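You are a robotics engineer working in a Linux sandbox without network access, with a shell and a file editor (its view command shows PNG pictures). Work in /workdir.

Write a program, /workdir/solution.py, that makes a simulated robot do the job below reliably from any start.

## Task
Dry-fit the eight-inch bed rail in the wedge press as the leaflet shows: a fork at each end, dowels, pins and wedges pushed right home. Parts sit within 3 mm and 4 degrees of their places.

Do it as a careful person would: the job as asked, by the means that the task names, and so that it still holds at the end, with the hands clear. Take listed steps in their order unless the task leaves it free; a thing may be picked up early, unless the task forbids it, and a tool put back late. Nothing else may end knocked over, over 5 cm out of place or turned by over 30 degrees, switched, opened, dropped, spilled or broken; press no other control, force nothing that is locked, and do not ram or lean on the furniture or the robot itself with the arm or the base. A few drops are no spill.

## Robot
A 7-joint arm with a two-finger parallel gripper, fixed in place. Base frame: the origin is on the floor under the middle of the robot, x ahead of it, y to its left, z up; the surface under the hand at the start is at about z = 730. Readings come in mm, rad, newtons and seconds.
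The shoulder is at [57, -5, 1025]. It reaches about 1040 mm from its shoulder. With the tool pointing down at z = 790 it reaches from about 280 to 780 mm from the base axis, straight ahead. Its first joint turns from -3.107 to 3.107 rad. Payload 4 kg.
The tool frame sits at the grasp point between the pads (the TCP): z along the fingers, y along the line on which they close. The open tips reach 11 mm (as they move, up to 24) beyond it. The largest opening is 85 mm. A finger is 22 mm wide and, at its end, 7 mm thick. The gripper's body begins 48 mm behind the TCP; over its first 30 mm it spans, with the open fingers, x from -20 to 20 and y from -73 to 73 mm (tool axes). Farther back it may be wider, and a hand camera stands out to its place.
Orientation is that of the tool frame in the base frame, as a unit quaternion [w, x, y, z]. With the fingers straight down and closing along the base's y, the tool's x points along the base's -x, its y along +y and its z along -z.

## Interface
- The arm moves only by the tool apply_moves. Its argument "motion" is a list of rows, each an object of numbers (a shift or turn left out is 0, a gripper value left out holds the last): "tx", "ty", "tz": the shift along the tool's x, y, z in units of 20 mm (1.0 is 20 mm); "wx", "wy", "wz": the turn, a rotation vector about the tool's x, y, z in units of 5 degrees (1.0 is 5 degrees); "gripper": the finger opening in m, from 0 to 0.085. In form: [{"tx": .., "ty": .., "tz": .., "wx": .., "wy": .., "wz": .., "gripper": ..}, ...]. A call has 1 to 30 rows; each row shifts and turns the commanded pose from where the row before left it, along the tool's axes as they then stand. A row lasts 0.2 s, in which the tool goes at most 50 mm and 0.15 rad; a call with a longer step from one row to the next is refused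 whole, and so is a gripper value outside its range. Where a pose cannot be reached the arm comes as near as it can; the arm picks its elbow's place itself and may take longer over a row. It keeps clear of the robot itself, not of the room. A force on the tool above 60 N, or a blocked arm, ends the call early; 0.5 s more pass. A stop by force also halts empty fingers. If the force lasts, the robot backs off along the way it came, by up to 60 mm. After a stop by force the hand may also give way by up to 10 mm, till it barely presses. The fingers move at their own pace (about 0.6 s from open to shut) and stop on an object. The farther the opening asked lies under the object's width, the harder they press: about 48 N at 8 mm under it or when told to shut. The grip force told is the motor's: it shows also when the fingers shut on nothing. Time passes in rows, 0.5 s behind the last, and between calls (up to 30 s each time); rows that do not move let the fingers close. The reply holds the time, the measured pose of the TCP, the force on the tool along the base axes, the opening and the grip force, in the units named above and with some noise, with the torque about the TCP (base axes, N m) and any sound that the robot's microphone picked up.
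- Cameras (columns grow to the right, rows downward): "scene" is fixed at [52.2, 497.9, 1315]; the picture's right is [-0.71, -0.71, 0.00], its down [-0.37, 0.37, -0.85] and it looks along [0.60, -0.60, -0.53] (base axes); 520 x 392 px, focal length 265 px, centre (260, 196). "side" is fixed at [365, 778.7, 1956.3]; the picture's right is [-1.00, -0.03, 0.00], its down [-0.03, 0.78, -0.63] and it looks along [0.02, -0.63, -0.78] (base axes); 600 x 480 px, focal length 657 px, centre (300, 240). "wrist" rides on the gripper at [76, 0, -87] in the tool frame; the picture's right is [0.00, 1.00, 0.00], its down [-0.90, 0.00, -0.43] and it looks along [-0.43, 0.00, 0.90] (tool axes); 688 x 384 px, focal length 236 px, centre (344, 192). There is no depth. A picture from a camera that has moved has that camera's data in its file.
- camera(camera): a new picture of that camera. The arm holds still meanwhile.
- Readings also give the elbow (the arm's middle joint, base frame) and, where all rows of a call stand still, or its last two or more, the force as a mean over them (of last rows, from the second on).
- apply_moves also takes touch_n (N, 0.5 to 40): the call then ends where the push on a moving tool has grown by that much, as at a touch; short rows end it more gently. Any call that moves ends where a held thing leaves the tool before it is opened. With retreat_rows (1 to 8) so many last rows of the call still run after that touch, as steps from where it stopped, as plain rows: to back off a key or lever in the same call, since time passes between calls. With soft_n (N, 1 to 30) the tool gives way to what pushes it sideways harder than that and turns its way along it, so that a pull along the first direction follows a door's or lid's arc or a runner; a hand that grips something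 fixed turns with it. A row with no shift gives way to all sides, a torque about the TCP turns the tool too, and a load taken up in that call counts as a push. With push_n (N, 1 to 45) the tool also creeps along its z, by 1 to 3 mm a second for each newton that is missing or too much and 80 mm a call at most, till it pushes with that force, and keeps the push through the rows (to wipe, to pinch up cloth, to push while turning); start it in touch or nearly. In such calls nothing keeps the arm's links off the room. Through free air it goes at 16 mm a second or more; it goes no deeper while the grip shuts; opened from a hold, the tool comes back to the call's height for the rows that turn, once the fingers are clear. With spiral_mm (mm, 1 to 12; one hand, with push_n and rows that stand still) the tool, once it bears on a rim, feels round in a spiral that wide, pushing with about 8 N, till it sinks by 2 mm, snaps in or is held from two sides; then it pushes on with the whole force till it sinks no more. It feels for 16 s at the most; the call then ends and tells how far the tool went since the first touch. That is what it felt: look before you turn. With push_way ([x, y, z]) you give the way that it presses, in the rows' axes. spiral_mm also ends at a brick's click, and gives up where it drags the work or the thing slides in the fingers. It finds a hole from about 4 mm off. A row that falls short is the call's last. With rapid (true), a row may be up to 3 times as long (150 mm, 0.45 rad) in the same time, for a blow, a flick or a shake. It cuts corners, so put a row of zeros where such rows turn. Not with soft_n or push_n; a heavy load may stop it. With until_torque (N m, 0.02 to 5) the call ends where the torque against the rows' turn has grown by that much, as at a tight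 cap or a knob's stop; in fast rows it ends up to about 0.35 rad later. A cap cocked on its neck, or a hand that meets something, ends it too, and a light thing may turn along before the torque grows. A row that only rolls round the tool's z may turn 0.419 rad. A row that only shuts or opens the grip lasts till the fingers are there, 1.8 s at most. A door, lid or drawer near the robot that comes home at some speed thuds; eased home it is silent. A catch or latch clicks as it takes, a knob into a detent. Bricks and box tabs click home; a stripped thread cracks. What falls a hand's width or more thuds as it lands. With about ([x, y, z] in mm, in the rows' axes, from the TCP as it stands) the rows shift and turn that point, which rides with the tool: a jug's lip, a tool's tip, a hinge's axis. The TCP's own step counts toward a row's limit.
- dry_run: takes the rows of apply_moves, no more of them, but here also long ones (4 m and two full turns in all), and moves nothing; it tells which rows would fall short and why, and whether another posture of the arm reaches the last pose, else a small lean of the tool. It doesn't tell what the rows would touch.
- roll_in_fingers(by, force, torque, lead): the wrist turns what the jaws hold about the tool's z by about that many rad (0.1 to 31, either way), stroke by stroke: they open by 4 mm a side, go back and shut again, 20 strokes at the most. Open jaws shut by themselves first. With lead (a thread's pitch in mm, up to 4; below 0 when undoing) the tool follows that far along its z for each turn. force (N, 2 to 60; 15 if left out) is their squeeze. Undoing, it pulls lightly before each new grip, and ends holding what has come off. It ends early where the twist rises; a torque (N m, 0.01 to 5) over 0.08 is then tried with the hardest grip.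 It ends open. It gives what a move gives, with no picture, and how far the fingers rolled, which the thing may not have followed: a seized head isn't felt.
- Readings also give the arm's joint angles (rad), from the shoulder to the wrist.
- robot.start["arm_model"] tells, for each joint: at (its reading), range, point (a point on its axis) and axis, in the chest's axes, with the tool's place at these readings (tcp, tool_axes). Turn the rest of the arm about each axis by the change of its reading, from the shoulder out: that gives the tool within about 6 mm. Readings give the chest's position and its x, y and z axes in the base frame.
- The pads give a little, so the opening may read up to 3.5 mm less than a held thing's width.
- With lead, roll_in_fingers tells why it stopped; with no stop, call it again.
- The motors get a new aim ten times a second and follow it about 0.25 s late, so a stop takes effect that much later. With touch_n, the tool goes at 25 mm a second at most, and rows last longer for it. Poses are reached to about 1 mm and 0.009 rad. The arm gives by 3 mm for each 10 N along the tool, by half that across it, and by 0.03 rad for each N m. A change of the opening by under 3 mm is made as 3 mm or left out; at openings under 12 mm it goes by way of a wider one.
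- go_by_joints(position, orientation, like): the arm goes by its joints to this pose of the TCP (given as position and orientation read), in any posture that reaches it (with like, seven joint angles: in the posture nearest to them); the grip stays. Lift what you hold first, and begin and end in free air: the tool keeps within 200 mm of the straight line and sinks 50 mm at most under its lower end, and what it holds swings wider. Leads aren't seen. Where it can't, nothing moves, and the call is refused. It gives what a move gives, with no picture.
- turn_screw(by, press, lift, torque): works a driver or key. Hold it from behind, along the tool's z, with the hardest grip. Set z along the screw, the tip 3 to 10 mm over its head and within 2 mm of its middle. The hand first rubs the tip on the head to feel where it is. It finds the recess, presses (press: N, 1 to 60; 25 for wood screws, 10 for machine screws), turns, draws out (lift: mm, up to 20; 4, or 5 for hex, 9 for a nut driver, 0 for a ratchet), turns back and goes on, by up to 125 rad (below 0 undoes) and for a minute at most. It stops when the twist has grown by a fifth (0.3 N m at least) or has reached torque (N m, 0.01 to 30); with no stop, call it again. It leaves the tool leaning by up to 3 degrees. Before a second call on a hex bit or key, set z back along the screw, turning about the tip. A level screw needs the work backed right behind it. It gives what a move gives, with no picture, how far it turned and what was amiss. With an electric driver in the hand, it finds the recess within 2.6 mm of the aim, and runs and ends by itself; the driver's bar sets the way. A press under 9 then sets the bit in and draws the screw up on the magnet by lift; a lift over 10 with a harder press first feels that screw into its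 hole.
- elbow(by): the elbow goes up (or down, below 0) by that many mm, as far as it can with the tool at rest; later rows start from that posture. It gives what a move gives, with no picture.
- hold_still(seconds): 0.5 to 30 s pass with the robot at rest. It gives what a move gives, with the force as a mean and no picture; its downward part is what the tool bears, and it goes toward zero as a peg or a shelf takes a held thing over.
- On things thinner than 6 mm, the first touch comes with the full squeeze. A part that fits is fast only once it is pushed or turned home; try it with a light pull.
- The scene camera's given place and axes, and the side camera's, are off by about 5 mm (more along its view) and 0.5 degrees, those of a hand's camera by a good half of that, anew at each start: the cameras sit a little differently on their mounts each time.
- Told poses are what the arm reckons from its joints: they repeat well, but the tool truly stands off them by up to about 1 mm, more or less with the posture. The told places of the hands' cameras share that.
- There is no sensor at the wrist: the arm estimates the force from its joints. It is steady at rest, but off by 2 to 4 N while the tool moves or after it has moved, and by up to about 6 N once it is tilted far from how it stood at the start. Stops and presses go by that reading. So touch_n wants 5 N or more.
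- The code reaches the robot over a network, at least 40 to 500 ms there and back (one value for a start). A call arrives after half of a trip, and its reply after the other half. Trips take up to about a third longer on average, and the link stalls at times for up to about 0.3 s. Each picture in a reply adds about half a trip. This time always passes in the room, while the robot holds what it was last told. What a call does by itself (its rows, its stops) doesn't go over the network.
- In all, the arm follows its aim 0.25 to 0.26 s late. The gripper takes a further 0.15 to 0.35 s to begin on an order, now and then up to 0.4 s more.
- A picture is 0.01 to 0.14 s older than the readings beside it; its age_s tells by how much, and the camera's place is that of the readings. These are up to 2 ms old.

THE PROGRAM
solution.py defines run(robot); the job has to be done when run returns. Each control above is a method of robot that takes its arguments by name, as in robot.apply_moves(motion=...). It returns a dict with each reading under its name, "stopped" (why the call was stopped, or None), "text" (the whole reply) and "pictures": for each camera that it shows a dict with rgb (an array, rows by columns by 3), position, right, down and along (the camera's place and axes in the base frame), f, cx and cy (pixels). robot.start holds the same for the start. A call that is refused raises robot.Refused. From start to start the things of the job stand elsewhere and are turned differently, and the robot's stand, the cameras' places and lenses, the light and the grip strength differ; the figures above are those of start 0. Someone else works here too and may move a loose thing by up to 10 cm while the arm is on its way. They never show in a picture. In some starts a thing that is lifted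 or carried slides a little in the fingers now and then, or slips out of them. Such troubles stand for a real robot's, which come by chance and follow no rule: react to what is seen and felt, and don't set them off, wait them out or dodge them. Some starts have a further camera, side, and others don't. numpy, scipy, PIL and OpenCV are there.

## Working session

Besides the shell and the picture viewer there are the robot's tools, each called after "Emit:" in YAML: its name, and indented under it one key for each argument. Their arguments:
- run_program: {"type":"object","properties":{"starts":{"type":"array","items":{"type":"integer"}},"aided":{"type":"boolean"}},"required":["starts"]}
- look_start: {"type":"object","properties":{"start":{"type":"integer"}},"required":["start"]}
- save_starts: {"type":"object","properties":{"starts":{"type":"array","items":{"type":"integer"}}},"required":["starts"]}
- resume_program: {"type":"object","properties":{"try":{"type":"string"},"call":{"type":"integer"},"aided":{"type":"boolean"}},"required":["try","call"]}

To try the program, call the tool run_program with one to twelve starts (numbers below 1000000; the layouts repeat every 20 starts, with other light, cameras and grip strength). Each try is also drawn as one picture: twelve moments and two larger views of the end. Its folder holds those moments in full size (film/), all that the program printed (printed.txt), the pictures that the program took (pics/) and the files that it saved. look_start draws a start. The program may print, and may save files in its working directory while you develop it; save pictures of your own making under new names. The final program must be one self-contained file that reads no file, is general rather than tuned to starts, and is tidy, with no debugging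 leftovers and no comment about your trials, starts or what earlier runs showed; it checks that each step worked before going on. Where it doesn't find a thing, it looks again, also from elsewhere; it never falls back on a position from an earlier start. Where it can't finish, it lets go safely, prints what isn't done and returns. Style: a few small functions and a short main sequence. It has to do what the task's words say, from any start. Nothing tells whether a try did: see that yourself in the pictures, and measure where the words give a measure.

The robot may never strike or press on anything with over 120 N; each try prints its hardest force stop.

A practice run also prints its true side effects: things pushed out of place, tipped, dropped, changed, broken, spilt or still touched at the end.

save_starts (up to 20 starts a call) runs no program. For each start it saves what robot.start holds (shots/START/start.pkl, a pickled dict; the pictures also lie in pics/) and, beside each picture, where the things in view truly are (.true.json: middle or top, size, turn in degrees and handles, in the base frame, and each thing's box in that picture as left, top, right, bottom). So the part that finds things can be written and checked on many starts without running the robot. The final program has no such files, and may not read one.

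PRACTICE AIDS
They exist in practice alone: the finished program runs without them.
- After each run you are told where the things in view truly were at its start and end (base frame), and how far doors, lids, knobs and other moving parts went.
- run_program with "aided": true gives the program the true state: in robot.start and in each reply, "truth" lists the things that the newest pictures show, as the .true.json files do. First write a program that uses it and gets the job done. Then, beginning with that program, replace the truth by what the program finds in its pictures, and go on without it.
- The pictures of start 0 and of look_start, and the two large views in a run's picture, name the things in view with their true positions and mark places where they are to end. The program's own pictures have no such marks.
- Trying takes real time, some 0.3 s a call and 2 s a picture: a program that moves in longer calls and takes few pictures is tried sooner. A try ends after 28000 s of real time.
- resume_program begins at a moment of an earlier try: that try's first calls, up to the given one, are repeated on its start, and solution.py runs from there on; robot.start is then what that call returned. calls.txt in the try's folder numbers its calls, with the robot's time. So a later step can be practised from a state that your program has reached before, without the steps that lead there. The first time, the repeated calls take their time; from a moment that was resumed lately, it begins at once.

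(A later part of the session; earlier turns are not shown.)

```bash
cd /workdir && wc -l src/*.py && cat src/a_geometry.py src/b_parts.py src/c_arm.py
```

```text
  198 src/a_geometry.py
  162 src/b_parts.py
  135 src/c_arm.py
  273 src/d_vision.py
  116 src/e_plan.py
  124 src/f_cell.py
  139 src/g_find.py
  297 src/h_job.py
 1444 total
"""Dry-fit the eight-inch bed rail in the wedge press.

Every part has a small solid model. The models are found in the hand camera's
pictures by colour and fitted to their edges, on the bench and in the fingers.
Lengths are in mm, angles in degrees, and poses are 4 x 4 matrices.
"""
import collections
import contextlib
import copy
import functools
import itertools

import cv2
import numpy as np
from numpy.linalg import inv, norm
from scipy.spatial.transform import Rotation

BENCH_Z = 730.0
BOTH = (1, -1)
FAR = 30.0


class Trouble(Exception):
    """A step did not work, and may be tried again."""


class Stuck(Exception):
    """The job can't be finished."""


# ---------------------------------------------------------------- geometry

def frame(place=(0, 0, 0), turn=(0, 0, 0)):
    """The pose with this position and this rotation vector."""
    pose = np.eye(4)
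    pose[:3, :3] = Rotation.from_rotvec(np.radians(turn)).as_matrix()
    pose[:3, 3] = place
    return pose


def shift(x=0, y=0, z=0):
    return frame((x, y, z))


def spin(x=0, y=0, z=0):
    return frame(turn=(x, y, z))


def unframe(pose):
    """Position and rotation vector of a pose, as six numbers."""
    return np.r_[pose[:3, 3], np.degrees(Rotation.from_matrix(pose[:3, :3]).as_rotvec())]


def tool_pose(place, yaw, tilt=0, lean=0):
    """Fingers down with the camera on the side of yaw, then tipped toward that side by tilt."""
    return frame(place, (0, 0, yaw)) @ spin(x=180) @ spin(lean, tilt)


def apply(pose, points):
    return np.asarray(points, float) @ pose[:3, :3].T + pose[:3, 3]


def unit(vectors):
    return vectors / (norm(vectors, axis=-1, keepdims=True) + 1e-12)


def heading(vector):
    return np.degrees(np.arctan2(vector[1], vector[0]))


def wrap(angle):
    return (angle + 180) % 360 - 180


class Solid:
    """A convex body between two matching rings of corners."""

    def __init__(self, ring_a, ring_b, round_sides=False):
        a, b = np.array(ring_a, float), np.array(ring_b, float)
        n, after = len(a), np.roll(np.arange(len(a)), -1)
        self.corners = np.vstack([a, b])
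        ends = [np.cross(r[n // 3] - r[0], r[2 * n // 3] - r[0]) for r in (a, b)]
        normals = unit(np.vstack([np.cross(b[after] - a, b - a[after]), ends]))
        anchors = np.vstack([a, a[0], b[0]])
        normals *= np.sign(np.sum(normals * (anchors - self.corners.mean(0)), 1))[:, None]
        self.planes = np.c_[normals, -np.sum(normals * anchors, 1)]
        self.edges = [edge for i, j in enumerate(after) for edge in (
            (a[i], a[j], normals[i], normals[n], True),
            (b[i], b[j], normals[i], normals[n + 1], True),
            (a[i], b[i], normals[i], normals[i - 1 if i else n - 1], not round_sides))]

    def heights(self, points):
        """How far each point lies outside each face."""
        return points @ self.planes[:, :3].T + self.planes[:, 3]

    def hides(self, points, eye):
        near, far = self.heights(points) + 0.15, self.heights(eye) + 0.15
        cut = near / (near - far + 1e-12)
        enter = np.where(near > 0, np.where(far < 0, cut, 2), 0).max(1)
        return enter < np.where((near < 0) & (far > 0), cut, 1).min(1)


def slab(outline, x):
    """The solid with this outline in y and z, between two values of x."""
    return Solid(*[[(end, y, z) for y, z in outline] for end in x])


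def box(x, y, z):
    return slab([(y[0], z[0]), (y[1], z[0]), (y[1], z[1]), (y[0], z[1])], x)


def circle(centre, axis, radius, n=24):
    axis = unit(np.array(axis, float))
    u = unit(np.cross(axis, (0, 1, 0) if abs(axis[1]) < 0.9 else (1, 0, 0)))
    angles = np.arange(n) * 2 * np.pi / n
    return centre + radius * (np.outer(np.cos(angles), u) + np.outer(np.sin(angles), np.cross(axis, u)))


def rod(start, end, radius, end_radius=None):
    axis = np.subtract(end, start)
    return Solid(circle(start, axis, radius), circle(end, axis, end_radius or radius), True)


class Shape:
    """Solids and hole mouths, with points along the edges that a camera can see."""

    def __init__(self, solids, holes=(), spacing=2.5, painted=None):
        self.solids, self.painted = solids, painted or self
        self.corners = np.vstack([solid.corners for solid in solids])
        self.middle = (self.corners.min(0) + self.corners.max(0)) / 2
        self.radius = norm(self.corners - self.middle, axis=1).max()
        edges = [edge for solid in solids for edge in solid.edges]
        for centre, normal, radius in holes:
            rim = circle(centre, normal, radius)
            edges += [(p, q, normal, normal, True) for p, q in zip(rim, np.roll(rim, 1, 0))]
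        rows = []
        for p, q, face_a, face_b, sharp in edges:
            n = max(1, round(norm(q - p) / spacing))
            rows += [np.r_[p + (q - p) * (i + 0.5) / n, unit(q - p), face_a, face_b, sharp, norm(q - p) / n]
                     for i in range(n)]
        rows = np.array(rows)
        filled = sum(self.distance(rows[:, :3] + 0.3 * (a * rows[:, 6:9] + b * rows[:, 9:12])) < -0.01
                     for a, b in ((1, -1), (-1, 1), (1, 1)))
        rows = rows[filled % 2 == 0]
        self.points, self.tangents, self.faces_a, self.faces_b = np.hsplit(rows[:, :12], 4)
        self.sharp, self.lengths = rows[:, 12] > 0, rows[:, 13]
        self.skin = self.points[np.unique(np.round(self.points / 7), axis=0, return_index=True)[1]]
        self.core = solids[0].corners.mean(0)

    def flesh(self):
        """Some points that lie well inside the painted body."""
        points = np.random.default_rng(0).uniform(self.corners.min(0), self.corners.max(0), (900, 3))
        return points[self.painted.distance(points) < -1][:20]

    def distance(self, points):
        """A lower bound of the points' distance from the shape, below 0 inside it."""
        return np.min([solid.heights(points).max(1) for solid in self.solids], 0)

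    def facing(self, eye):
        """The numbers of the edge points that are turned to this eye."""
        rays = unit(eye - self.points)
        a, b = np.sum(rays * self.faces_a, 1), np.sum(rays * self.faces_b, 1)
        return np.flatnonzero(np.where(self.sharp, np.maximum(a, b) > np.where(a == b, 0.25, 0.02), a * b < 0))

    def hides(self, points, eye):
        """Which of the points lie behind the shape for this eye."""
        near = norm(np.cross(unit(points - eye), self.middle - eye), axis=1) < self.radius
        if near.any():
            near[near] = np.any([solid.hides(points[near], eye) for solid in self.solids], 0)
        return near


def finger_reach(opening):
    """How far the finger tips stand beyond the TCP."""
    return np.interp(opening, (0, 10, 20, 32, 46, 60, 72, 85), (23.8, 24, 23.8, 23.1, 21.4, 18.7, 15.6, 11))


@functools.cache
def gripper_shape(opening):
    """The gripper's body and fingers, in the tool frame."""
    half, tip = opening / 2, finger_reach(opening)
    knuckle = np.interp(opening, (0, 46), (66, 76)), np.interp(opening, (0, 46, 85), (-62, -78, -95))
    solids = [box((-20, 20), (-42, 42), (-100, -49))]
    for s in BOTH:
        solids += [
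            box((-11.3, 11.3), (s * half, s * (half + 7.5)), (tip - 38, tip)),
            slab([(s * (half + y), tip - z) for y, z in ((7, 2), (13, 8), (17, 40), (7, 40))], (-9, 9)),
            slab([(s * (half + 1), tip - 43), (s * (half + 5), tip - 38), (s * (half + 33), tip - 43),
                  (s * knuckle[0], knuckle[1]), (s * 8, -80)], (-17, 17))]
    return Shape(solids, spacing=6)


WRIST_SHAPE = Shape(
    [rod((0, 0, -92), (0, 0, -300), 40), box((-54, -25), (-18, 18), (-127, -80)),
     box((40, 86), (-48, 48), (-168, -136)),
     Solid(*[[(x, y, z) for x, z in ((60, -98), (91, -82), (103, -106), (72, -124))] for y in (-17, 17)])],
    spacing=6)

# ---------------------------------------------------------------- the parts
# Frames have z up and x along the press. The press's y points to the robot.

POST_X, POST_INNER, POST_OUTER, POST_FRONT, POST_TOP = 173.1, 158.2, 188.0, 30.2, 295.0
BASE_TOP, BLOCK_TOP, PIN_Z, FORK_X = 18.0, 55.5, 273.6, 128.0
WIDE, NARROW, FORK_SLOT, FORK_HEIGHT, BATTEN_HEIGHT = 133.0, 70.0, 90.0, 104.0, 22.0
DOWEL_HOLES = (-120, 120, -72, 72, -24, 24)

PRESS = Shape(
    [box((-200, 200), (-55, 55), (0, BASE_TOP))]
    + [box((a * 55.4, a * 104.7), (b * 10.5, b * 39.8), (BASE_TOP, BLOCK_TOP)) for a in BOTH for b in BOTH]
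    + [box((a * POST_INNER, a * POST_OUTER), (b * 10.3, b * POST_FRONT), (BASE_TOP, POST_TOP))
       for a in BOTH for b in BOTH]
    + [box((a * 151.8, a * POST_OUTER), (-10.3, 10.3), (BASE_TOP, 57)) for a in BOTH],
    [((a * POST_X, b * y, PIN_Z), (0, b * side, 0), 5.4)
     for a in BOTH for b in BOTH for y, side in ((POST_FRONT, 1), (10.3, -1))])
WIDE_BOARD = Shape([box((-150, 150), (-9.8, 9.8), (0, WIDE))], [((x, 0, WIDE), (0, 0, 1), 4.95) for x in DOWEL_HOLES])
NARROW_BOARD = Shape([box((-150, 150), (-9.7, 9.7), (0, NARROW))])
BATTEN = Shape([box((-156.8, 156.8), (-16, 16), (0, BATTEN_HEIGHT))]
               + [box((a * 156.8, a * 218), (-9.4, 9.4), (0, BATTEN_HEIGHT)) for a in BOTH])
FORK = Shape([box((-14.7, 14.7), (-23, 23), (FORK_SLOT, FORK_HEIGHT))]
             + [box((-14.7, 14.7), (b * 10.6, b * 23), (0, FORK_SLOT)) for b in BOTH], spacing=1.5)
WEDGE = Shape([box((0, 24), (-16, 16), (0, 20)),
               Solid(*[[(-66.3, y, 0), (0, y, 0), (0, y, 12), (-66.3, y, 6)] for y in (-8.8, 8.8)])], spacing=1.5)
KNOB = Shape([rod((0, 0, 0), (22.3, 0, 0), 10.7)])
PIN = Shape(KNOB.solids + [rod((0, 0, 0), (-69, 0, 0), 4.9), rod((-69, 0, 0), (-72.5, 0, 0), 4.9, 3)],
            spacing=1.5, painted=KNOB)
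DOWEL = Shape([rod((0, 0, 3), (0, 0, 41), 4.65), rod((0, 0, 3), (0, 0, 0.2), 4.65, 3.2),
               rod((0, 0, 41), (0, 0, 43.8), 4.65, 3.2)], spacing=1.5)
DOWEL_BLOCK = Shape([box((-60, 60), (-38, 38), (0, 18))])
PIN_CRADLE = Shape([box((-45, 45), (-24, 24), (0, 26))])
DOWEL_SEATS = [(x, y, 4) for x in (44, 0, -44) for y in (22, -22)]
LEAFLET = Shape([slab([(0, 1), (-152, 264), (-153, 263.4), (-1, 0.4)], (-212, 212))], spacing=6)
BENCH = Shape([box((-830, 430), (-275, 235), (-40, 0))], spacing=999)
WALL_AND_SHELVES = Shape([box((-900, 700), (-400, -280), (-40, 900)), box((-900, -335), (420, 900), (-40, 900))],
                         spacing=999)
RACK = Shape([box((259, 391), (y - 15, y + 15), (0, 38)) for y in (-78, 122)], spacing=6)
ROBOT_COLUMN = Shape([rod((60, 0, 600), (60, 0, 1120), 60)], spacing=25)

# A tone is log(red / green), log(green / blue) and log(green). A colour runs from a shaded to a lit tone.
TONES = np.float32([[1, 0, 0], [-1, 1, 1], [0, -1, 0]])
MAT_TONE = (-0.25, -0.32, -2.21)
PINE = (0.58, 0.86, -2.8), (0.28, 0.52, -0.4)
BEECH = (0.40, 0.68, -2.2), (0.23, 0.42, -0.4)
CHERRY = (0.85, 0.77, -3.1), (0.38, 0.47, -0.4)
MAPLE = (0.16, 0.31, -1.2), (0.10, 0.27, 0.0)
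WALNUT = (0.77, 0.50, -4.7), (0.69, 0.49, -2.6)
BLUE = (-1.0, -1.07, -3.1), (-0.65, -0.81, -1.4)
RED = (1.55, 0.33, -3.1), (1.0, 0.20, -1.4)


class Thing:
    """A part or a fixture. While it is held, grip is its pose in the tool frame."""

    def __init__(self, name, shape, colour=None, rise=0, pose=None):
        self.name, self.shape, self.colour, self.rest = name, shape, colour, shift(z=rise)
        self.pose, self.grip, self.hides_others = pose, None, True

    def pose_at(self, tool):
        return self.pose if self.grip is None else tool @ self.grip

    def put(self, pose):
        """Set the grip of a held thing, else the pose."""
        self.pose, self.grip = (pose, None) if self.grip is None else (self.pose, pose)

    @property
    def centre(self):
        return apply(self.pose, self.shape.middle)

    def distance(self, points):
        """A lower bound of the nearest point's distance from the thing, up to FAR."""
        local, corners = apply(inv(self.pose), points), self.shape.corners
        near = local[np.all((local > corners.min(0) - FAR) & (local < corners.max(0) + FAR), 1)]
        return min(FAR, self.shape.distance(near).min()) if len(near) else FAR

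    def pivot(self, tool):
        """The level frame that small moves of the thing are told in: at its middle, or between the pads."""
        at = self.pose @ frame(self.shape.middle) if self.grip is None else tool @ shift(z=14)
        return inv(self.pose_at(tool)) @ frame(at[:3, 3], (0, 0, heading(at[:3, 1]) - 90))

    def gap(self, *others):
        """The least distance from the other things, up to FAR."""
        near = [t for t in others if norm(self.centre - t.centre) < self.shape.radius + t.shape.radius + FAR]
        return min((a.distance(apply(b.pose, b.shape.skin)) for t in near for a, b in ((self, t), (t, self))),
                   default=FAR)


# A hold has the tool's pose in the part's frame. Its play tells how readily the part swings in the fingers.
Hold = collections.namedtuple("Hold", "penalty tool width opening play")

HALF_TURN = [np.eye(4), spin(z=180)]
ROLLS = [spin(x=angle) for angle in (0, 15, -15)]
SPINS = [spin(z=angle) for angle in range(0, 360, 30)]
LENGTHWISE, CROSSWISE = (0, 180), (90, -90)


def holds(pinch, width, bite, yaws=LENGTHWISE, penalty=0, play=0.25):
    """Holds from above that close on this point of a part, with the finger tips going bite beyond it."""
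    return [Hold(penalty + abs(tilt) / 2 + 14 - room,
                 tool_pose(pinch, yaw, tilt) @ shift(z=bite - finger_reach(width)), width, width + room, play)
            for tilt in (-30, -25, -20, -10, 0, 10, 20, 25, 30) for yaw in yaws for room in (14, 7)]


def holds_all_round(pinch, width, turn=(0, 0, 0), bites=(7, 3), penalty=0):
    """Holds from all sides that close on this point along the turned y, with the pads' middles or their corners."""
    spots = [(0, bite) for bite in bites] + [(side * 8.9, 2.2) for side in BOTH]
    return [Hold(penalty + 24 - bite - room + abs(aside) / 3, frame(pinch, turn) @ tool_pose((0, 0, 0), yaw, tilt)
                 @ shift(aside, 0, bite - finger_reach(width)), width, width + room, 0.25)
            for tilt in range(-180, 180, 15) for yaw in LENGTHWISE for room in (12, 5) for aside, bite in spots]


class Part(Thing):
    """A loose thing, with what is known of its kind.

    back: where it is pushed home.  spare: holds that serve only to set it down in the open.
    rise: its height where it is laid out.  falls: the turns in which it may come to lie.
    turns: moves that leave it the same.  axis: that of a round part."""

    def __init__(self, name, shape, colour, back, holds, spare=(), rise=0, falls=(), turns=HALF_TURN, axis=(0, 0, 0)):
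        super().__init__(name, shape, colour, rise)
        self.holds, self.spare = [sorted(choices, key=lambda hold: hold.penalty) for choices in (holds, spare or holds)]
        self.lies = [shift(z=-apply(turn, shape.corners)[:, 2].min()) @ turn for turn in [np.eye(4), *falls]]
        self.back, self.turns, self.axis, self.long = back, turns, np.array(axis), shape.radius > 100
        self.hold, self.origin, self.tried, self.lost = None, None, (), False

    def lay(self):
        """Take out the roll of a round part, and lay the part flat on a side that it nearly lies on."""
        pose = max((self.pose @ spin(*self.axis * angle) for angle in range(360)), key=lambda p: p[2, 2] - p[2, 0])
        up = max(((pose @ turn)[:3, :3] @ rest[2, :3] for turn in self.turns for rest in self.lies), key=lambda v: v[2])
        middle = frame(self.centre)
        self.pose = middle @ spin(*np.degrees(np.cross(up, (0, 0, 1))) * (up[2] > 0.993)) @ inv(middle) @ pose


def make_parts():
    ends = [np.eye(4), frame((0, 0, 44), (0, 180, 0))]
    flips = [frame((0, 0, BATTEN_HEIGHT), turn) for turn in ((180, 0, 0), (0, 180, 0))]
    kinds = {
        Part("wide board", WIDE_BOARD, CHERRY, (0, 0, WIDE), holds((0, 0, WIDE - 17), 20, 17, play=1), rise=4): 1,
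        Part("narrow board", NARROW_BOARD, CHERRY, (0, 0, NARROW), holds((0, 0, NARROW - 17), 20, 17, play=1),
             rise=4): 1,
        Part("batten", BATTEN, MAPLE, (0, 0, BATTEN_HEIGHT), holds((0, 0, 15), 32, 9, play=1),
             turns=HALF_TURN + flips): 1,
        Part("fork", FORK, WALNUT, (0, 0, FORK_HEIGHT), holds((0, 0, 90), 46, 13),
             holds_all_round((0, 0, 90), 46, bites=(12, 5)) + holds_all_round((0, 0, 45), 46, bites=(12, 5))
             + holds_all_round((0, 0, 95), 30, (0, 0, 90), (12, 5)),
             falls=[spin(y=90), spin(x=90), spin(y=180)]): 2,
        Part("wedge", WEDGE, RED, (25, 0, 20), holds((15, 0, 13), 32, 7),
             holds((12, 0, 16), 24, 2.5, CROSSWISE) + holds((12, 0, 16), 24, 2.5, (72, -72, 108, -108), 6)
             + holds_all_round((12, 0, 10), 32) + holds_all_round((12, 0, 16), 24, (0, 0, 90), (3,)),
             falls=[spin(y=90), spin(y=-6.2) @ spin(x=90), spin(y=-6.2) @ spin(x=-90), spin(y=-12) @ spin(x=180)],
             turns=[np.eye(4)]): 2,
        Part("pin", PIN, BLUE, (23.2, 0, 10.7), holds((14, 0, 0), 22, 10) + holds((14, 0, 0), 22, 4.5, penalty=25),
             holds_all_round((11, 0, 0), 22) + holds_all_round((-25, 0, 0), 10, bites=(3,)),
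             rise=25, falls=[spin(y=-4.8)], turns=ROLLS, axis=(1, 0, 0)): 2,
        Part("dowel", DOWEL, BEECH, (0, 0, 44),
             holds((0, 0, 33), 10, 10, play=0.01) + holds_all_round((0, 0, 37), 10, bites=(3,), penalty=50),
             holds_all_round((0, 0, 24), 10, bites=(3,)) + holds_all_round((0, 0, 37), 10, bites=(3,))
             + holds_all_round((0, 0, 22), 44, (90, 0, 0), (3,), 20),
             rise=4, falls=[spin(y=90)], turns=[end @ turn for end in ends for turn in SPINS],
             axis=(0, 0, 1)): len(DOWEL_HOLES)}
    return [copy.copy(part) for part, count in kinds.items() for _ in range(count)]

# ---------------------------------------------------------------- the arm

SHOULDER, UPPER_ARM, FOREARM, WRIST = np.array([60.0, 0.0, 1025.0]), 420.8, 314.4, 309.5


def bearing(place):
    return heading(place - SHOULDER)


def tool_angles(tool):
    """The yaw, tilt and lean of a tool pose, with the yaw unwrapped as the last joint turns."""
    x, y, z, w = Rotation.from_matrix((tool @ spin(x=180))[:3, :3]).as_quat()
    yaw = np.degrees(2 * np.arctan2(z, w))
    lean, tilt, _ = unframe(spin(x=180) @ spin(z=-yaw) @ tool)[3:]
    return np.array([bearing(tool[:3, 3]) + wrap(yaw - bearing(tool[:3, 3])), tilt, lean])


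def forearm(tool):
    """Elbow and wrist for this tool pose, or None if the joints don't reach it with ease."""
    to_wrist = tool[:3, 3] - WRIST * tool[:3, 2] - SHOULDER
    span = norm(to_wrist)
    if not 256 < span < 726 or norm(to_wrist[:2]) < 150:
        return None
    across = unit(np.cross((0, 0, 1), to_wrist))
    along = (span ** 2 + UPPER_ARM ** 2 - FOREARM ** 2) / (2 * span)
    elbow = unit(to_wrist) * along + np.cross(unit(to_wrist), across) * np.sqrt(UPPER_ARM ** 2 - along ** 2)
    lower = unit(to_wrist - elbow)
    hinge = np.cross(lower, tool[:3, 2])
    roll = np.degrees(np.arctan2(hinge @ tool[:3, 0], -hinge @ tool[:3, 1]))
    if hinge @ across < 0.12 or lower @ tool[:3, 2] < -0.39 or abs(roll) > 165:
        return None
    return SHOULDER + elbow, SHOULDER + to_wrist


def between(start, end, step, turn):
    """Tool poses after start up to end, at most step mm and turn degrees apart."""
    a, b = [np.r_[pose[:3, 3], tool_angles(pose)] for pose in (start, end)]
    n = int(np.ceil(max(norm((b - a)[:3]) / step, norm((b - a)[3:]) / turn, 1e-3)))
    return [tool_pose(v[:3], *v[3:]) for v in np.linspace(a, b, n + 1)[1:]]


class Arm:
    """Moves the tool through poses, and keeps track of the pose that it was last told."""

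    def __init__(self, robot):
        self.robot = robot
        self.reading, self.offset = robot.start, np.eye(4)
        self.aim = self.tool

    @property
    def tool(self):
        pose = frame(self.reading["position"])
        pose[:3, :3] = Rotation.from_quat(np.roll(self.reading["orientation"], -1)).as_matrix()
        return self.offset @ pose

    @property
    def opening(self):
        return self.reading["opening"]

    @property
    def force(self):
        return np.array(self.reading["wrist_force"])

    def register(self, offset):
        """Take this as the way from the told poses to the true ones."""
        self.aim, self.offset = offset @ inv(self.offset) @ self.aim, offset

    def follow(self, poses, **options):
        """Go through the poses, one a row. Tells whether the arm came through without a stop."""
        for first in range(0, len(poses), 30):
            rows, passed = [], [self.aim]
            for pose in poses[first:first + 30]:
                row = np.round(unframe(inv(self.aim) @ pose) / (20, 20, 20, 5, 5, 5), 2)
                rows.append(dict(zip(("tx", "ty", "tz", "wx", "wy", "wz"), row.tolist())))
                passed += [self.aim @ frame(row[:3] * 20 * k, row[3:] * 5 * k) for k in np.linspace(0, 1, 41)[1:]]
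                self.aim = passed[-1]
            self.reading = self.robot.apply_moves(motion=rows, **options)
            if self.reading["stopped"] or "out of reach" in self.reading["text"]:
                place = self.tool[:3, 3]
                self.aim = min(passed, key=lambda pose: norm(pose[:3, 3] - place))
                if norm(self.aim[:3, 3] - place) > 3:
                    self.aim = self.tool
                return False
        return True

    def move(self, *goals, step=30, turn=6.5, **options):
        """Go to the goals on straight lines."""
        legs = zip((self.aim,) + goals, goals)
        return self.follow([pose for a, b in legs for pose in between(a, b, step, turn)], **options)

    def settle(self):
        """In free air the tool stands at its aim, but for the arm's scatter."""
        miss = unframe(inv(self.aim) @ self.tool)
        self.aim = self.aim @ frame(*[v * (0.35 if norm(v) < usual else 1) for v, usual in ((miss[:3], 1.2), (miss[3:], 0.6))])

    def glide(self, *goals, **options):
        """Go through free air."""
        if not self.move(*goals, **options):
            raise Trouble(f"the arm was stopped on its way: {self.reading['stopped']}")
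        self.settle()

    def shove(self, home, way, enough, limit):
        """Push toward home in small steps, and steer against the arm's sideways give. Gives the distance left.

        The push ends at the limit's force, or where less than enough is left and it meets a firm stop."""
        rest, left = self.force, (home - self.tool)[:3, 3] @ way
        for _ in range(30):
            aim = frame((3 - left) * way) @ home @ inv(self.tool) @ self.aim
            moved, before = self.move(aim, step=5), left
            force, left = (rest - self.force) @ way, (home - self.tool)[:3, 3] @ way
            print(f"  press {left:.1f}/{force:.0f}", moved, unframe(inv(home) @ self.tool), home[:3, :3].T @ (self.force - rest)) #D
            if not moved or force > limit or left < -4 or (left < enough and before - left < 1 and force > limit / 3):
                break
        return left

    def take_posture(self, pose):
        """Go to this pose by the joints, into the posture that the ways are planned for."""
        angle, told = bearing(pose[:3, 3]), inv(self.offset) @ pose
        self.reading = self.robot.go_by_joints(
            position=told[:3, 3].tolist(), orientation=np.roll(Rotation.from_matrix(told[:3, :3]).as_quat(), 1).tolist(),
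            like=np.radians([angle, 10, 0, 80, 0, 90, tool_angles(pose)[0] - angle]).tolist())
        self.aim = self.tool if self.reading["stopped"] else pose
        print("  POSTURE", self.reading["joint angles"], unframe(inv(pose) @ self.tool), self.reading["stopped"]) #D

    def lift_elbow(self):
        """The ways are planned for an elbow that stands over the line from shoulder to wrist."""
        joints = forearm(self.aim)
        if joints and norm(self.reading["elbow"] - joints[0]) > 50:
            print("  ELBOW", self.robot.n, norm(self.reading["elbow"] - joints[0]), self.reading["joint angles"]) #D
            self.reading = self.robot.elbow(by=300)
            print("   ->", norm(self.reading["elbow"] - joints[0]), self.reading["joint angles"]) #D

    def set_fingers(self, opening):
        self.reading = self.robot.apply_moves(motion=[{"gripper": float(np.clip(opening, 0, 85)) / 1000}])
```

```bash
cd /workdir && cat src/d_vision.py src/e_plan.py
```

```text
# ---------------------------------------------------------------- seeing

def camera_pose(picture):
    pose = frame(picture["position"])
    pose[:3, :3] = Rotation.from_matrix(np.c_[picture["right"], picture["down"], picture["along"]]).as_matrix()
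    return pose


class View:
    """A picture of the hand camera, with the pose of the tool that it was taken from."""

    def __init__(self, picture, tool, opening):
        self.tool, self.focal = tool, picture["f"]
        self.centre = np.array([picture["cx"], picture["cy"]]) - 0.5
        self.light = cv2.GaussianBlur((picture["rgb"] / np.float32(255)) ** 2.2, (0, 0), 0.6)
        self.tones = np.log(self.light + 0.002) @ TONES
        self.size = np.array(self.light.shape[1::-1])
        self.hand = Thing("hand", gripper_shape(round(opening)), pose=tool)

    def pixels(self, points):
        """Where points that are given in the camera's frame lie in the picture."""
        return points[..., :2] / np.maximum(points[..., 2:], 1) * self.focal + self.centre

    def shows(self, points):
        pixels = self.pixels(points)
        return (points[:, 2] > 20) & np.all((pixels > 3) & (pixels < self.size - 4), 1)

    def index(self, pixels):
        return pixels.round().astype(int) @ (1, self.size[0])

    def blank(self, image, shape, pose):
        """Clear the pixels of a shape that has this pose in the camera's frame."""
        for corners in (apply(pose, solid.corners) for solid in shape.solids):
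            if corners[:, 2].min() > 2:
                cv2.fillConvexPoly(image, cv2.convexHull(self.pixels(corners).astype(np.int32)), 0)

    def sample(self, image, pixels, kind=cv2.INTER_LINEAR):
        return cv2.remap(image, pixels.astype(np.float32), None, kind, borderMode=cv2.BORDER_REPLICATE)

    def edges_near(self, pixels, normals, reach):
        """Offset and sharpness of the likeliest edge on the normal through each pixel."""
        steps = np.arange(-reach - 1, reach + 1.01, 0.5)
        lines = pixels[:, None] + steps[:, None] * normals[:, None]
        light = sum(self.sample(self.light, lines + k * normals[:, None, ::-1] * (1, -1), cv2.INTER_CUBIC)
                    for k in (-1, 0, 1)) / 3
        slope, contrast = [norm(v[:, 2:] - v[:, :-2], axis=2) for v in (light, 255 * np.abs(light) ** (1 / 2.2))]
        peaks = (slope[:, 1:-1] >= slope[:, :-2]) & (slope[:, 1:-1] > slope[:, 2:])
        merit = peaks * np.minimum(contrast[:, 1:-1], 30) * np.exp(-(steps[2:-2] / reach) ** 2)
        rows, best = np.arange(len(pixels)), merit.argmax(1)
        a, b, c = (slope[rows, best + k] for k in range(3))
        offsets = steps[best + 2] + np.clip(0.25 * (a - c) / (a - 2 * b + c - 1e-9), -0.5, 0.5)
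        return offsets, np.clip((contrast[rows, best + 1] - 4) / 14, 0, 1) * (merit.max(1) > 0)


class Sight:
    """Finds the things in views. It knows them all, as they hide each other."""

    def __init__(self, things, mount):
        self.things, self.told_mount, self.mount = things, mount, mount
        self.cast, self.clarity = np.zeros(3, np.float32), 1.0

    def in_camera(self, thing, view):
        return inv(view.tool @ self.mount) @ thing.pose_at(view.tool)

    def unhidden(self, points, view):
        """Which of these points in the camera's frame can be seen."""
        clear = view.shows(points)
        for thing in [view.hand] + [t for t in self.things if t.pose is not None]:
            back = inv(self.in_camera(thing, view))
            if clear.any():
                clear[clear] = ~thing.shape.hides(apply(back, points[clear]), back[:3, 3])
        return clear

    def visible_edges(self, thing, view):
        pose = self.in_camera(thing, view)
        facing = thing.shape.facing(inv(pose)[:3, 3])
        return facing[self.unhidden(apply(pose, thing.shape.points[facing]), view)]

    def measure(self, thing, seen, reach, pivot):
        """For edge points: how they move with the thing and the mount, their offset, sharpness and length."""
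        shape, rows = thing.shape, [np.zeros((0, 15))]
        for view, chosen in seen:
            if len(chosen):
                pose = self.in_camera(thing, view)
                points = apply(pose, shape.points[chosen])
                pixels = view.pixels(points)
                along = (view.pixels(points + 0.1 * shape.tangents[chosen] @ pose[:3, :3].T) - pixels) * 10
                normals = unit(along)[:, ::-1] * (-1, 1)
                pull = np.c_[normals, -np.sum(normals * points[:, :2], 1) / points[:, 2]] * view.focal / points[:, 2:]
                own, arms = pull @ (pose @ pivot)[:3, :3], apply(inv(pivot), shape.points[chosen])
                rows.append(np.c_[own, np.radians(np.cross(arms, own)), -pull, np.radians(np.cross(pull, points)),
                                  *view.edges_near(pixels, normals, reach), norm(along, axis=1) * shape.lengths[chosen]])
        return np.vstack(rows)[:, :12], *np.vstack(rows)[:, 12:].T

    def refine(self, thing, views, slack, reaches=(6, 4, 2.5, 1.5, 1.5), mount_slack=(1e-4, 1e-4)):
        """Fit the thing's pose to the edges. The slack tells how far it may be off, along and about level axes."""
        start, mount, step = thing.pose if thing.grip is None else thing.grip, self.mount, np.zeros(12)
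        pivot, stiffness = thing.pivot(views[0].tool), np.diag(np.r_[slack, np.repeat(mount_slack, 3)] ** -2.0)
        for turn, reach in enumerate(reaches):
            if turn % 3 == 0:
                seen = [(view, self.visible_edges(thing, view)) for view in views]
            moves, offsets, sharpness, lengths = self.measure(thing, seen, reach, pivot)
            change = np.zeros(12)
            for scale in (2, 1, 0.5, 0.3):
                misses = (offsets - moves @ change) / (reach * scale)
                weighted = moves.T * sharpness * lengths / (1 + misses ** 2) ** 2 / (1.2 + lengths.sum() / 400)
                change = np.linalg.solve(weighted @ moves + stiffness, weighted @ offsets - stiffness @ step)
            step += change
            thing.put(start @ pivot @ frame(step[:3], step[3:6]) @ inv(pivot))
            self.mount = mount @ frame(step[6:9], step[9:])

    def merit(self, thing, views, axis=None):
        """The share of the thing's edges that is found, or of those that tell its place along an axis."""
        seen = [(view, self.visible_edges(thing, view)) for view in views]
        moves, offsets, sharpness, lengths = self.measure(thing, seen, 1.5, thing.pivot(views[0].tool))
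        if axis is not None:
            lengths = lengths * np.abs(moves[:, axis]) / np.abs(moves[:, axis]).max(initial=1e-6)
        found = np.minimum(2 * sharpness, 1) * (np.abs(offsets) < 0.8)
        return found @ lengths / (lengths.sum() + (20 if axis is None else 4)) / self.clarity

    def refit_held(self, part, view):
        """Fit a part in the fingers. It is taken to have slid down or swung only where that fits much better."""
        before, pivot, play = part.grip, part.pivot(view.tool), part.hold.play
        self.refine(part, [view], (0.2 * play, 0.3, 0.2, 0.01, 0.05, 0.1), (2.5, 1.5, 1.5))
        fits = [(self.merit(part, [view], 2) + 0.17, part.grip)]
        for drop, swing in itertools.product(range(0, 22, 5), (0, 6 * play, -6 * play)):
            part.grip = before @ pivot @ spin(y=swing) @ shift(z=-drop) @ inv(pivot)
            slack = 0.3 if part.long else 8 * play, 0.4, 3, 0.01, 0.05 + 3 * play, 0.1
            self.refine(part, [view], slack, (8, 6, 4, 2.5, 1.5, 1.5))
            move = np.abs(unframe(inv(before @ pivot) @ part.grip @ pivot))
            doubt = (min(move[2], 8) + min(move[4], 5) / max(play, 0.25)) / 100
            fits.append((self.merit(part, [view], 2) - doubt, part.grip))
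        part.grip = max(fits, key=lambda fit: fit[0])[1]

    def balance(self, views):
        """Learn the colour cast and the brightness from the mat, the bluest wide area at the bench's height."""
        points, tones = np.mgrid[0:700:15, -700:400:15, BENCH_Z:BENCH_Z + 1].reshape(3, -1).T, []
        for view in views:
            seen = apply(inv(view.tool @ self.mount), points)
            columns, rows = view.pixels(seen[self.unhidden(seen, view)]).astype(int).T
            tones.append(view.tones[rows, columns])
        tones = np.vstack(tones)
        warmth = tones[:, 0] + tones[:, 1]
        self.cast = np.median(tones[warmth < np.percentile(warmth, 8) + 0.25], 0) - np.float32(MAT_TONE)

    def likeness(self, view, colour):
        """How well each pixel matches the colour, which bleaches where it is too bright for the camera."""
        logs = np.minimum((np.linspace(*colour, 16) + self.cast) @ inv(TONES), 0)
        level = view.tones @ inv(TONES).sum(1)
        expected = np.dstack([np.interp(level, logs.sum(1), tone) for tone in (logs @ TONES).T])
        spread = 0.1 + 0.06 * abs(colour[0][0]), 0.1 + 0.04 * abs(colour[0][1]), 0.35
        return np.float32(1 / (1 + (np.sum(((view.tones - expected) / spread) ** 2, 2) / 5) ** 3))

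    def open_pixels(self, view, sought):
        """The pixels that show neither the hand nor a known thing that may hide the one sought."""
        mask = np.ones(view.light.shape[:2], np.float32)
        for thing in [view.hand] + [t for t in self.things if t.pose is not None and t is not sought]:
            if thing.hides_others:
                view.blank(mask, thing.shape, self.in_camera(thing, view))
        return mask

    def colour_slices(self, thing, views, planes, cells):
        """On each plane: how well the views agree that the thing's colour is there."""
        totals = np.zeros((len(planes), cells[1], cells[0], 2), np.float32)
        for view in views:
            mask = self.open_pixels(view, thing)
            layers = np.dstack([mask * (1 - self.likeness(view, thing.colour)), mask])
            for total, plane in zip(totals, planes):
                rays = (inv(view.tool @ self.mount) @ plane)[:3, [0, 1, 3]]
                warp = np.vstack([rays[:2] * view.focal + np.outer(view.centre, rays[2]), rays[2]])
                ahead = rays[2, 0] * np.arange(cells[0]) + rays[2, 1] * np.arange(cells[1])[:, None] + rays[2, 2] > 20
                total += ahead[..., None] * cv2.warpPerspective(
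                    layers, warp, cells, flags=cv2.INTER_LINEAR | cv2.WARP_INVERSE_MAP)
        return np.clip((totals[..., 1] - 1.5 * totals[..., 0] + 0.1) / (totals[..., 1] + 0.3), 0, 1)

    def guesses(self, thing, views, ground, span, rest):
        """Poses on the ground, at most span from its origin, where the colour has the thing's outline."""
        body = thing.shape.painted
        corners = apply(rest, body.corners)
        radius, low, high = norm(corners[:, :2], axis=1).max(), corners[:, 2].min(), corners[:, 2].max()
        cell, heights = np.clip(radius / 14, 1.5, 4), low + (high - low) * np.array([0.05, 0.5, 0.93])
        half, n = np.ceil(np.divide(span, cell)).astype(int), int(radius / cell) + 5
        planes = [ground @ shift(*-half * cell, z) @ np.diag([cell, cell, 1, 1]) for z in heights]
        slices = self.colour_slices(thing, views, planes, tuple(2 * half + 1))
        grid = np.mgrid[-n:n + 1, -n:n + 1][::-1].reshape(2, -1).T * cell
        gaps = [body.distance(apply(inv(rest), np.c_[grid, np.full(len(grid), z)])).reshape(2 * n + 1, -1)
                for z in heights]
        masks = [(gap < 0, (gap > cell) & (gap < 4 * cell)) for gap in gaps]
        kernels = [np.float32(inside / inside.sum() - ring / ring.sum()) for inside, ring in masks]
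        found = []
        for yaw in np.linspace(0, 360, int(3.2 * radius / cell), endpoint=False):
            turn = cv2.getRotationMatrix2D((n, n), -yaw, 1)
            score = np.mean([cv2.filter2D(layer, -1, cv2.warpAffine(kernel, turn, kernel.shape))
                             for layer, kernel in zip(slices, kernels)], 0)
            peaks = np.argwhere((score >= cv2.dilate(score, np.ones((9, 9)))) & (score > max(0.12, 0.6 * score.max())))
            found += [(score[row, column], ground @ frame((*((column, row) - half) * cell, 0), (0, 0, yaw)) @ rest)
                      for row, column in peaks[np.argsort(-score[tuple(peaks.T)])[:4]]]
        return found

    def clues(self, thing, view):
        """Maps of what no known thing explains: edges in each of eight directions, and the thing's colour."""
        known, colour = np.zeros(view.light.shape[:2], np.uint8), self.likeness(view, thing.colour)
        for other in (t for t in self.things if t.pose is not None and t is not thing):
            pose = self.in_camera(other, view)
            for pixel in view.pixels(apply(pose, other.shape.points[self.visible_edges(other, view)])):
                cv2.circle(known, pixel.round().astype(int), 1, 1, 2)
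            if other.name == thing.name:
                view.blank(colour, other.shape.painted, pose)
        dx, dy = [cv2.Sobel(255 * view.light ** (1 / 2.2), -1, *order, scale=1 / 8) for order in ((1, 0), (0, 1))]
        slopes = np.array([norm(dx * np.sin(angle) - dy * np.cos(angle), axis=2) for angle in np.arange(8) * np.pi / 8])
        edges = np.float32(np.clip((slopes - 2 * np.roll(slopes, 4, 0) - 2) / 8, 0, 1) * (1 - known))
        return np.array([cv2.blur(cv2.dilate(layer, np.ones((3, 3))), (3, 3)) for layer in edges] + [colour])

    def stencil(self, thing, view):
        """Where 32 edge points and the flesh of the thing lie in the maps of clues, counted from its core."""
        shape, pose = thing.shape, self.in_camera(thing, view)
        facing = shape.facing(inv(pose)[:3, 3])
        a, b = [view.pixels(apply(pose, shape.points[facing] + k * shape.tangents[facing])) for k in (0, 0.1)]
        lengths = np.cumsum(norm(b - a, axis=1) * shape.lengths[facing])
        chosen = np.searchsorted(lengths, (np.arange(32) + 0.5) / 32 * lengths[-1])
        layers = np.r_[np.round(heading((b - a)[chosen].T) / 22.5) % 8, np.full(len(shape.flesh), 8)]
        pixels = np.vstack([a[chosen], view.pixels(apply(pose, shape.flesh))]) - view.pixels(apply(pose, shape.core))
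        return layers.astype(int) * view.size.prod() + view.index(pixels)

    def tumbled(self, part, views, places):
        """Poses in any turn, with the part's core at one of the places, where its colour and edges show."""
        maps, found = [self.clues(part, view) for view in views], []
        seen = [apply(inv(view.tool @ self.mount), places) for view in views]
        at = np.array([view.index(view.pixels(points)) * view.shows(points) for view, points in zip(views, seen)])
        tint = np.array([layers[8].flat[index] * (index > 0) for layers, index in zip(maps, at)])
        keep = np.flatnonzero(tint.sum(0) > 1.2)
        weights = np.array([self.unhidden(points[keep], view) for view, points in zip(views, seen)])
        weights = weights / (weights.sum(0) + 0.5)
        tinted = np.sum(tint[:, keep] * weights, 0) > 0.55
        keep, weights = keep[tinted], weights[:, tinted]
        tiles = np.round(places[keep] / 60) @ (1, 100, 10000)
        turns = np.random.default_rng(0).normal(size=(int(part.shape.radius ** 2 / (4 if part.axis.any() else 2)), 4))
        for tile, turn in itertools.product(set(tiles), Rotation.from_quat(turns).as_rotvec(degrees=True)):
            some, rest, score = keep[tiles == tile], spin(*turn) @ frame(-part.shape.core), 0
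            part.pose = frame(places[some].mean(0)) @ rest
            for view, layers, index, weight in zip(views, maps, at, weights[:, tiles == tile]):
                if weight.any():
                    hits = layers.take(index[some, None] + self.stencil(part, view), mode="clip")
                    score = score + weight * hits[:, :32].mean(1) * hits[:, 32:].mean(1)
            found.append((score.max(), frame(places[some[score.argmax()]]) @ rest))
        return found

    def ranked(self, thing, views, guesses, slack=(10, 10, 2, 0.03, 0.03, 10), tries=6):
        """Fit the thing from the best of these guesses that differ. Gives merits and poses, the best first."""
        fits, tried = [], []
        for score, thing.pose in sorted(guesses, key=lambda guess: -guess[0]):
            corners = apply(thing.pose, thing.shape.corners)
            if all(norm(corners[:, None] - other, axis=2).min(1).max() > 6 + thing.shape.radius / 8 for other in tried):
                self.refine(thing, views, slack, (8, 6, 5, 4, 3, 2.5, 1.5, 1.5))
                fits.append((score ** 0.25 * self.merit(thing, views), thing.pose))
                tried.append(corners)
            if len(fits) == tries:
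                break
        return sorted(fits, key=lambda fit: -fit[0])

    def search(self, thing, views, ground, span):
        """Set the thing to its likeliest pose as it is laid out on the ground. Gives the merit of that pose."""
        fits = self.ranked(thing, views, self.guesses(thing, views, ground, span, thing.rest))
        merit, thing.pose = fits[0] if fits else (0, None)
        return merit

    def fit_freely(self, part, views):
        """Fit a part that may lie in any way. Gives the merit of the fit."""
        self.refine(part, views, (5, 5, 5, 10, 10, 10), (8, 6, 4, 3, 2.5, 1.5, 1.5))
        part.lay()
        self.refine(part, views, (5, 5, 5, 0.03, 0.03, 10), (3, 2, 1.5))
        return self.merit(part, views)

# ---------------------------------------------------------------- planning

MARGINS = (20, 12, 6, 3)


def polar(tool):
    return np.r_[bearing(tool[:3, 3]), norm((tool[:3, 3] - SHOULDER)[:2]), tool[2, 3], tool_angles(tool)]


def from_polar(angle, radius, z, yaw, tilt=0, lean=0):
    return tool_pose(apply(frame((*SHOULDER[:2], z), (0, 0, angle)), (radius, 0, 0)), yaw, tilt, lean)


def raised(tool, z, upright=False):
    """The reachable pose at this height that is nearest to being straight over the tool."""
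    angle, radius, _, yaw, tilt, lean = polar(tool)
    for r in np.linspace(radius, 430, int(abs(radius - 430) / 15) + 2):
        pose = from_polar(angle, r, z, yaw, *(() if upright else (tilt, lean)))
        if forearm(pose) is not None and forearm(shift(z=8) @ pose) is not None:
            break
    return pose


def arc(start, end):
    """Poses on a way round the robot, without the start."""
    a, b = polar(start), polar(end)
    return [from_polar(*v) for v in np.linspace(a, b, int(abs(b[0] - a[0]) / 15) + 2)[1:]]


class Space:
    """The room between obstacles, for the hand at some opening and what it holds."""

    def __init__(self, obstacles, opening, held=None):
        self.obstacles, self.hand, self.held = obstacles, gripper_shape(round(opening)), held

    def gap(self, tool):
        """The least distance of the obstacles from the hand, the forearm and the held thing."""
        joints = forearm(tool)
        if joints is None:
            return -FAR
        bodies = [Thing("hand", self.hand, pose=tool), Thing("wrist", WRIST_SHAPE, pose=tool)]
        if self.held is not None:
            bodies.append(Thing(self.held.name, self.held.shape, pose=self.held.pose_at(tool)))
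        link = np.linspace(*joints, 12)
        return min([body.gap(*self.obstacles) for body in bodies]
                   + [thing.shape.distance(apply(inv(thing.pose), link)).min() - 50
                      for thing in self.obstacles if thing.shape in (PRESS, LEAFLET, WALL_AND_SHELVES)])

    def clear(self, poses, margin):
        steps = [p for a, b in zip(poses, poses[1:]) for p in between(a, b, 14, 4)]
        return all(self.gap(pose) > margin for k in (7, 3, 5, 1, 6, 2, 4, 0) for pose in steps[k::8])

    def climb(self, tool, z, margin, upright=False):
        """A way from the tool up to this height, straight or after a step aside, or None."""
        least = min(margin, self.gap(tool) - 1)
        steps = [(0, 0)] + list(itertools.product((25, 60), (180, 135, -135, 90, -90, 45, -45, 0)))
        for distance, angle in steps:
            aside = frame(apply(spin(z=bearing(tool[:3, 3]) + angle), (distance, 0, 0))) @ tool
            way = [tool, aside, raised(aside, z, upright)]
            if self.gap(way[-1]) > margin and self.clear(way, least):
                return way
        return None

    def route(self, start, goal, floor):
        """Poses that lead to the goal and cross over as low as may be, but not under the floor."""
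        heights = np.arange(max(start[2, 3], goal[2, 3], floor), BENCH_Z + 500, 35)
        for margin, z, upright in itertools.product(MARGINS, heights, (False, True)):
            up = self.climb(start, z, margin, upright)
            down = up and self.climb(goal, z, margin, upright)
            if down and self.clear(up[-1:] + arc(up[-1], down[-1]), margin):
                return up + up[-1:] + arc(up[-1], down[-1]) + down[::-1]
        raise Trouble("there is no clear way for the arm")

    def cost(self, poses):
        """How awkward these poses are: tight, steep, or with the last joint turned far."""
        steepness, gap = np.degrees(np.arccos(np.clip(-poses[0][2, 2], -1, 1))), 8
        for pose in poses:
            gap = min(gap, self.gap(pose)) if steepness < 65 else 0
            if gap <= 1:
                return np.inf
        twist = abs(tool_angles(poses[0])[0] - bearing(poses[0][:3, 3]))
        return 3 * (8 - gap) + max(0, steepness - 35) / 3 + twist / 100


Plan = collections.namedtuple("Plan", "cost part pose hold")


def grasps(part, choices, obstacles):
    """Plans for picking the part up with those of the holds that there is room for. What was tried costs more."""
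    for hold in choices:
        space, poses = Space(obstacles, hold.opening), [part.pose @ turn for turn in part.turns]
        costs = [space.cost([tool, tool @ shift(z=-22), tool @ shift(z=-45), shift(z=45) @ tool])
                 + sum(12 for old in part.tried if norm(unframe(inv(old) @ tool)) < 18) for tool in poses @ hold.tool]
        if min(costs) < np.inf:
            yield Plan(hold.penalty + min(costs), part, poses[np.argmin(costs)], hold)


def best_plan(picks, seat, obstacles):
    """The one of these plans that best suits the seat too, or None.

    Its pose is the part's, turned so that the hold sets it into the seat as it is."""
    best = Plan(np.inf, None, None, None)
    for cost, part, pose, hold in picks:
        if hold.penalty >= best.cost:
            break
        for turn in seat.turns if cost < best.cost else ():
            total = cost + Space(obstacles, hold.width + 8).cost([on @ turn @ hold.tool for on in seat.path()[::-1]])
            if total < best.cost:
                best = Plan(total, part, pose @ inv(turn), hold._replace(tool=turn @ hold.tool))
    return best if best.part else None


def plan_fitting(part, seat, obstacles):
    """The best plan that takes the part straight to the seat, or None."""
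    return best_plan(grasps(part, part.holds, obstacles), seat, obstacles)
```

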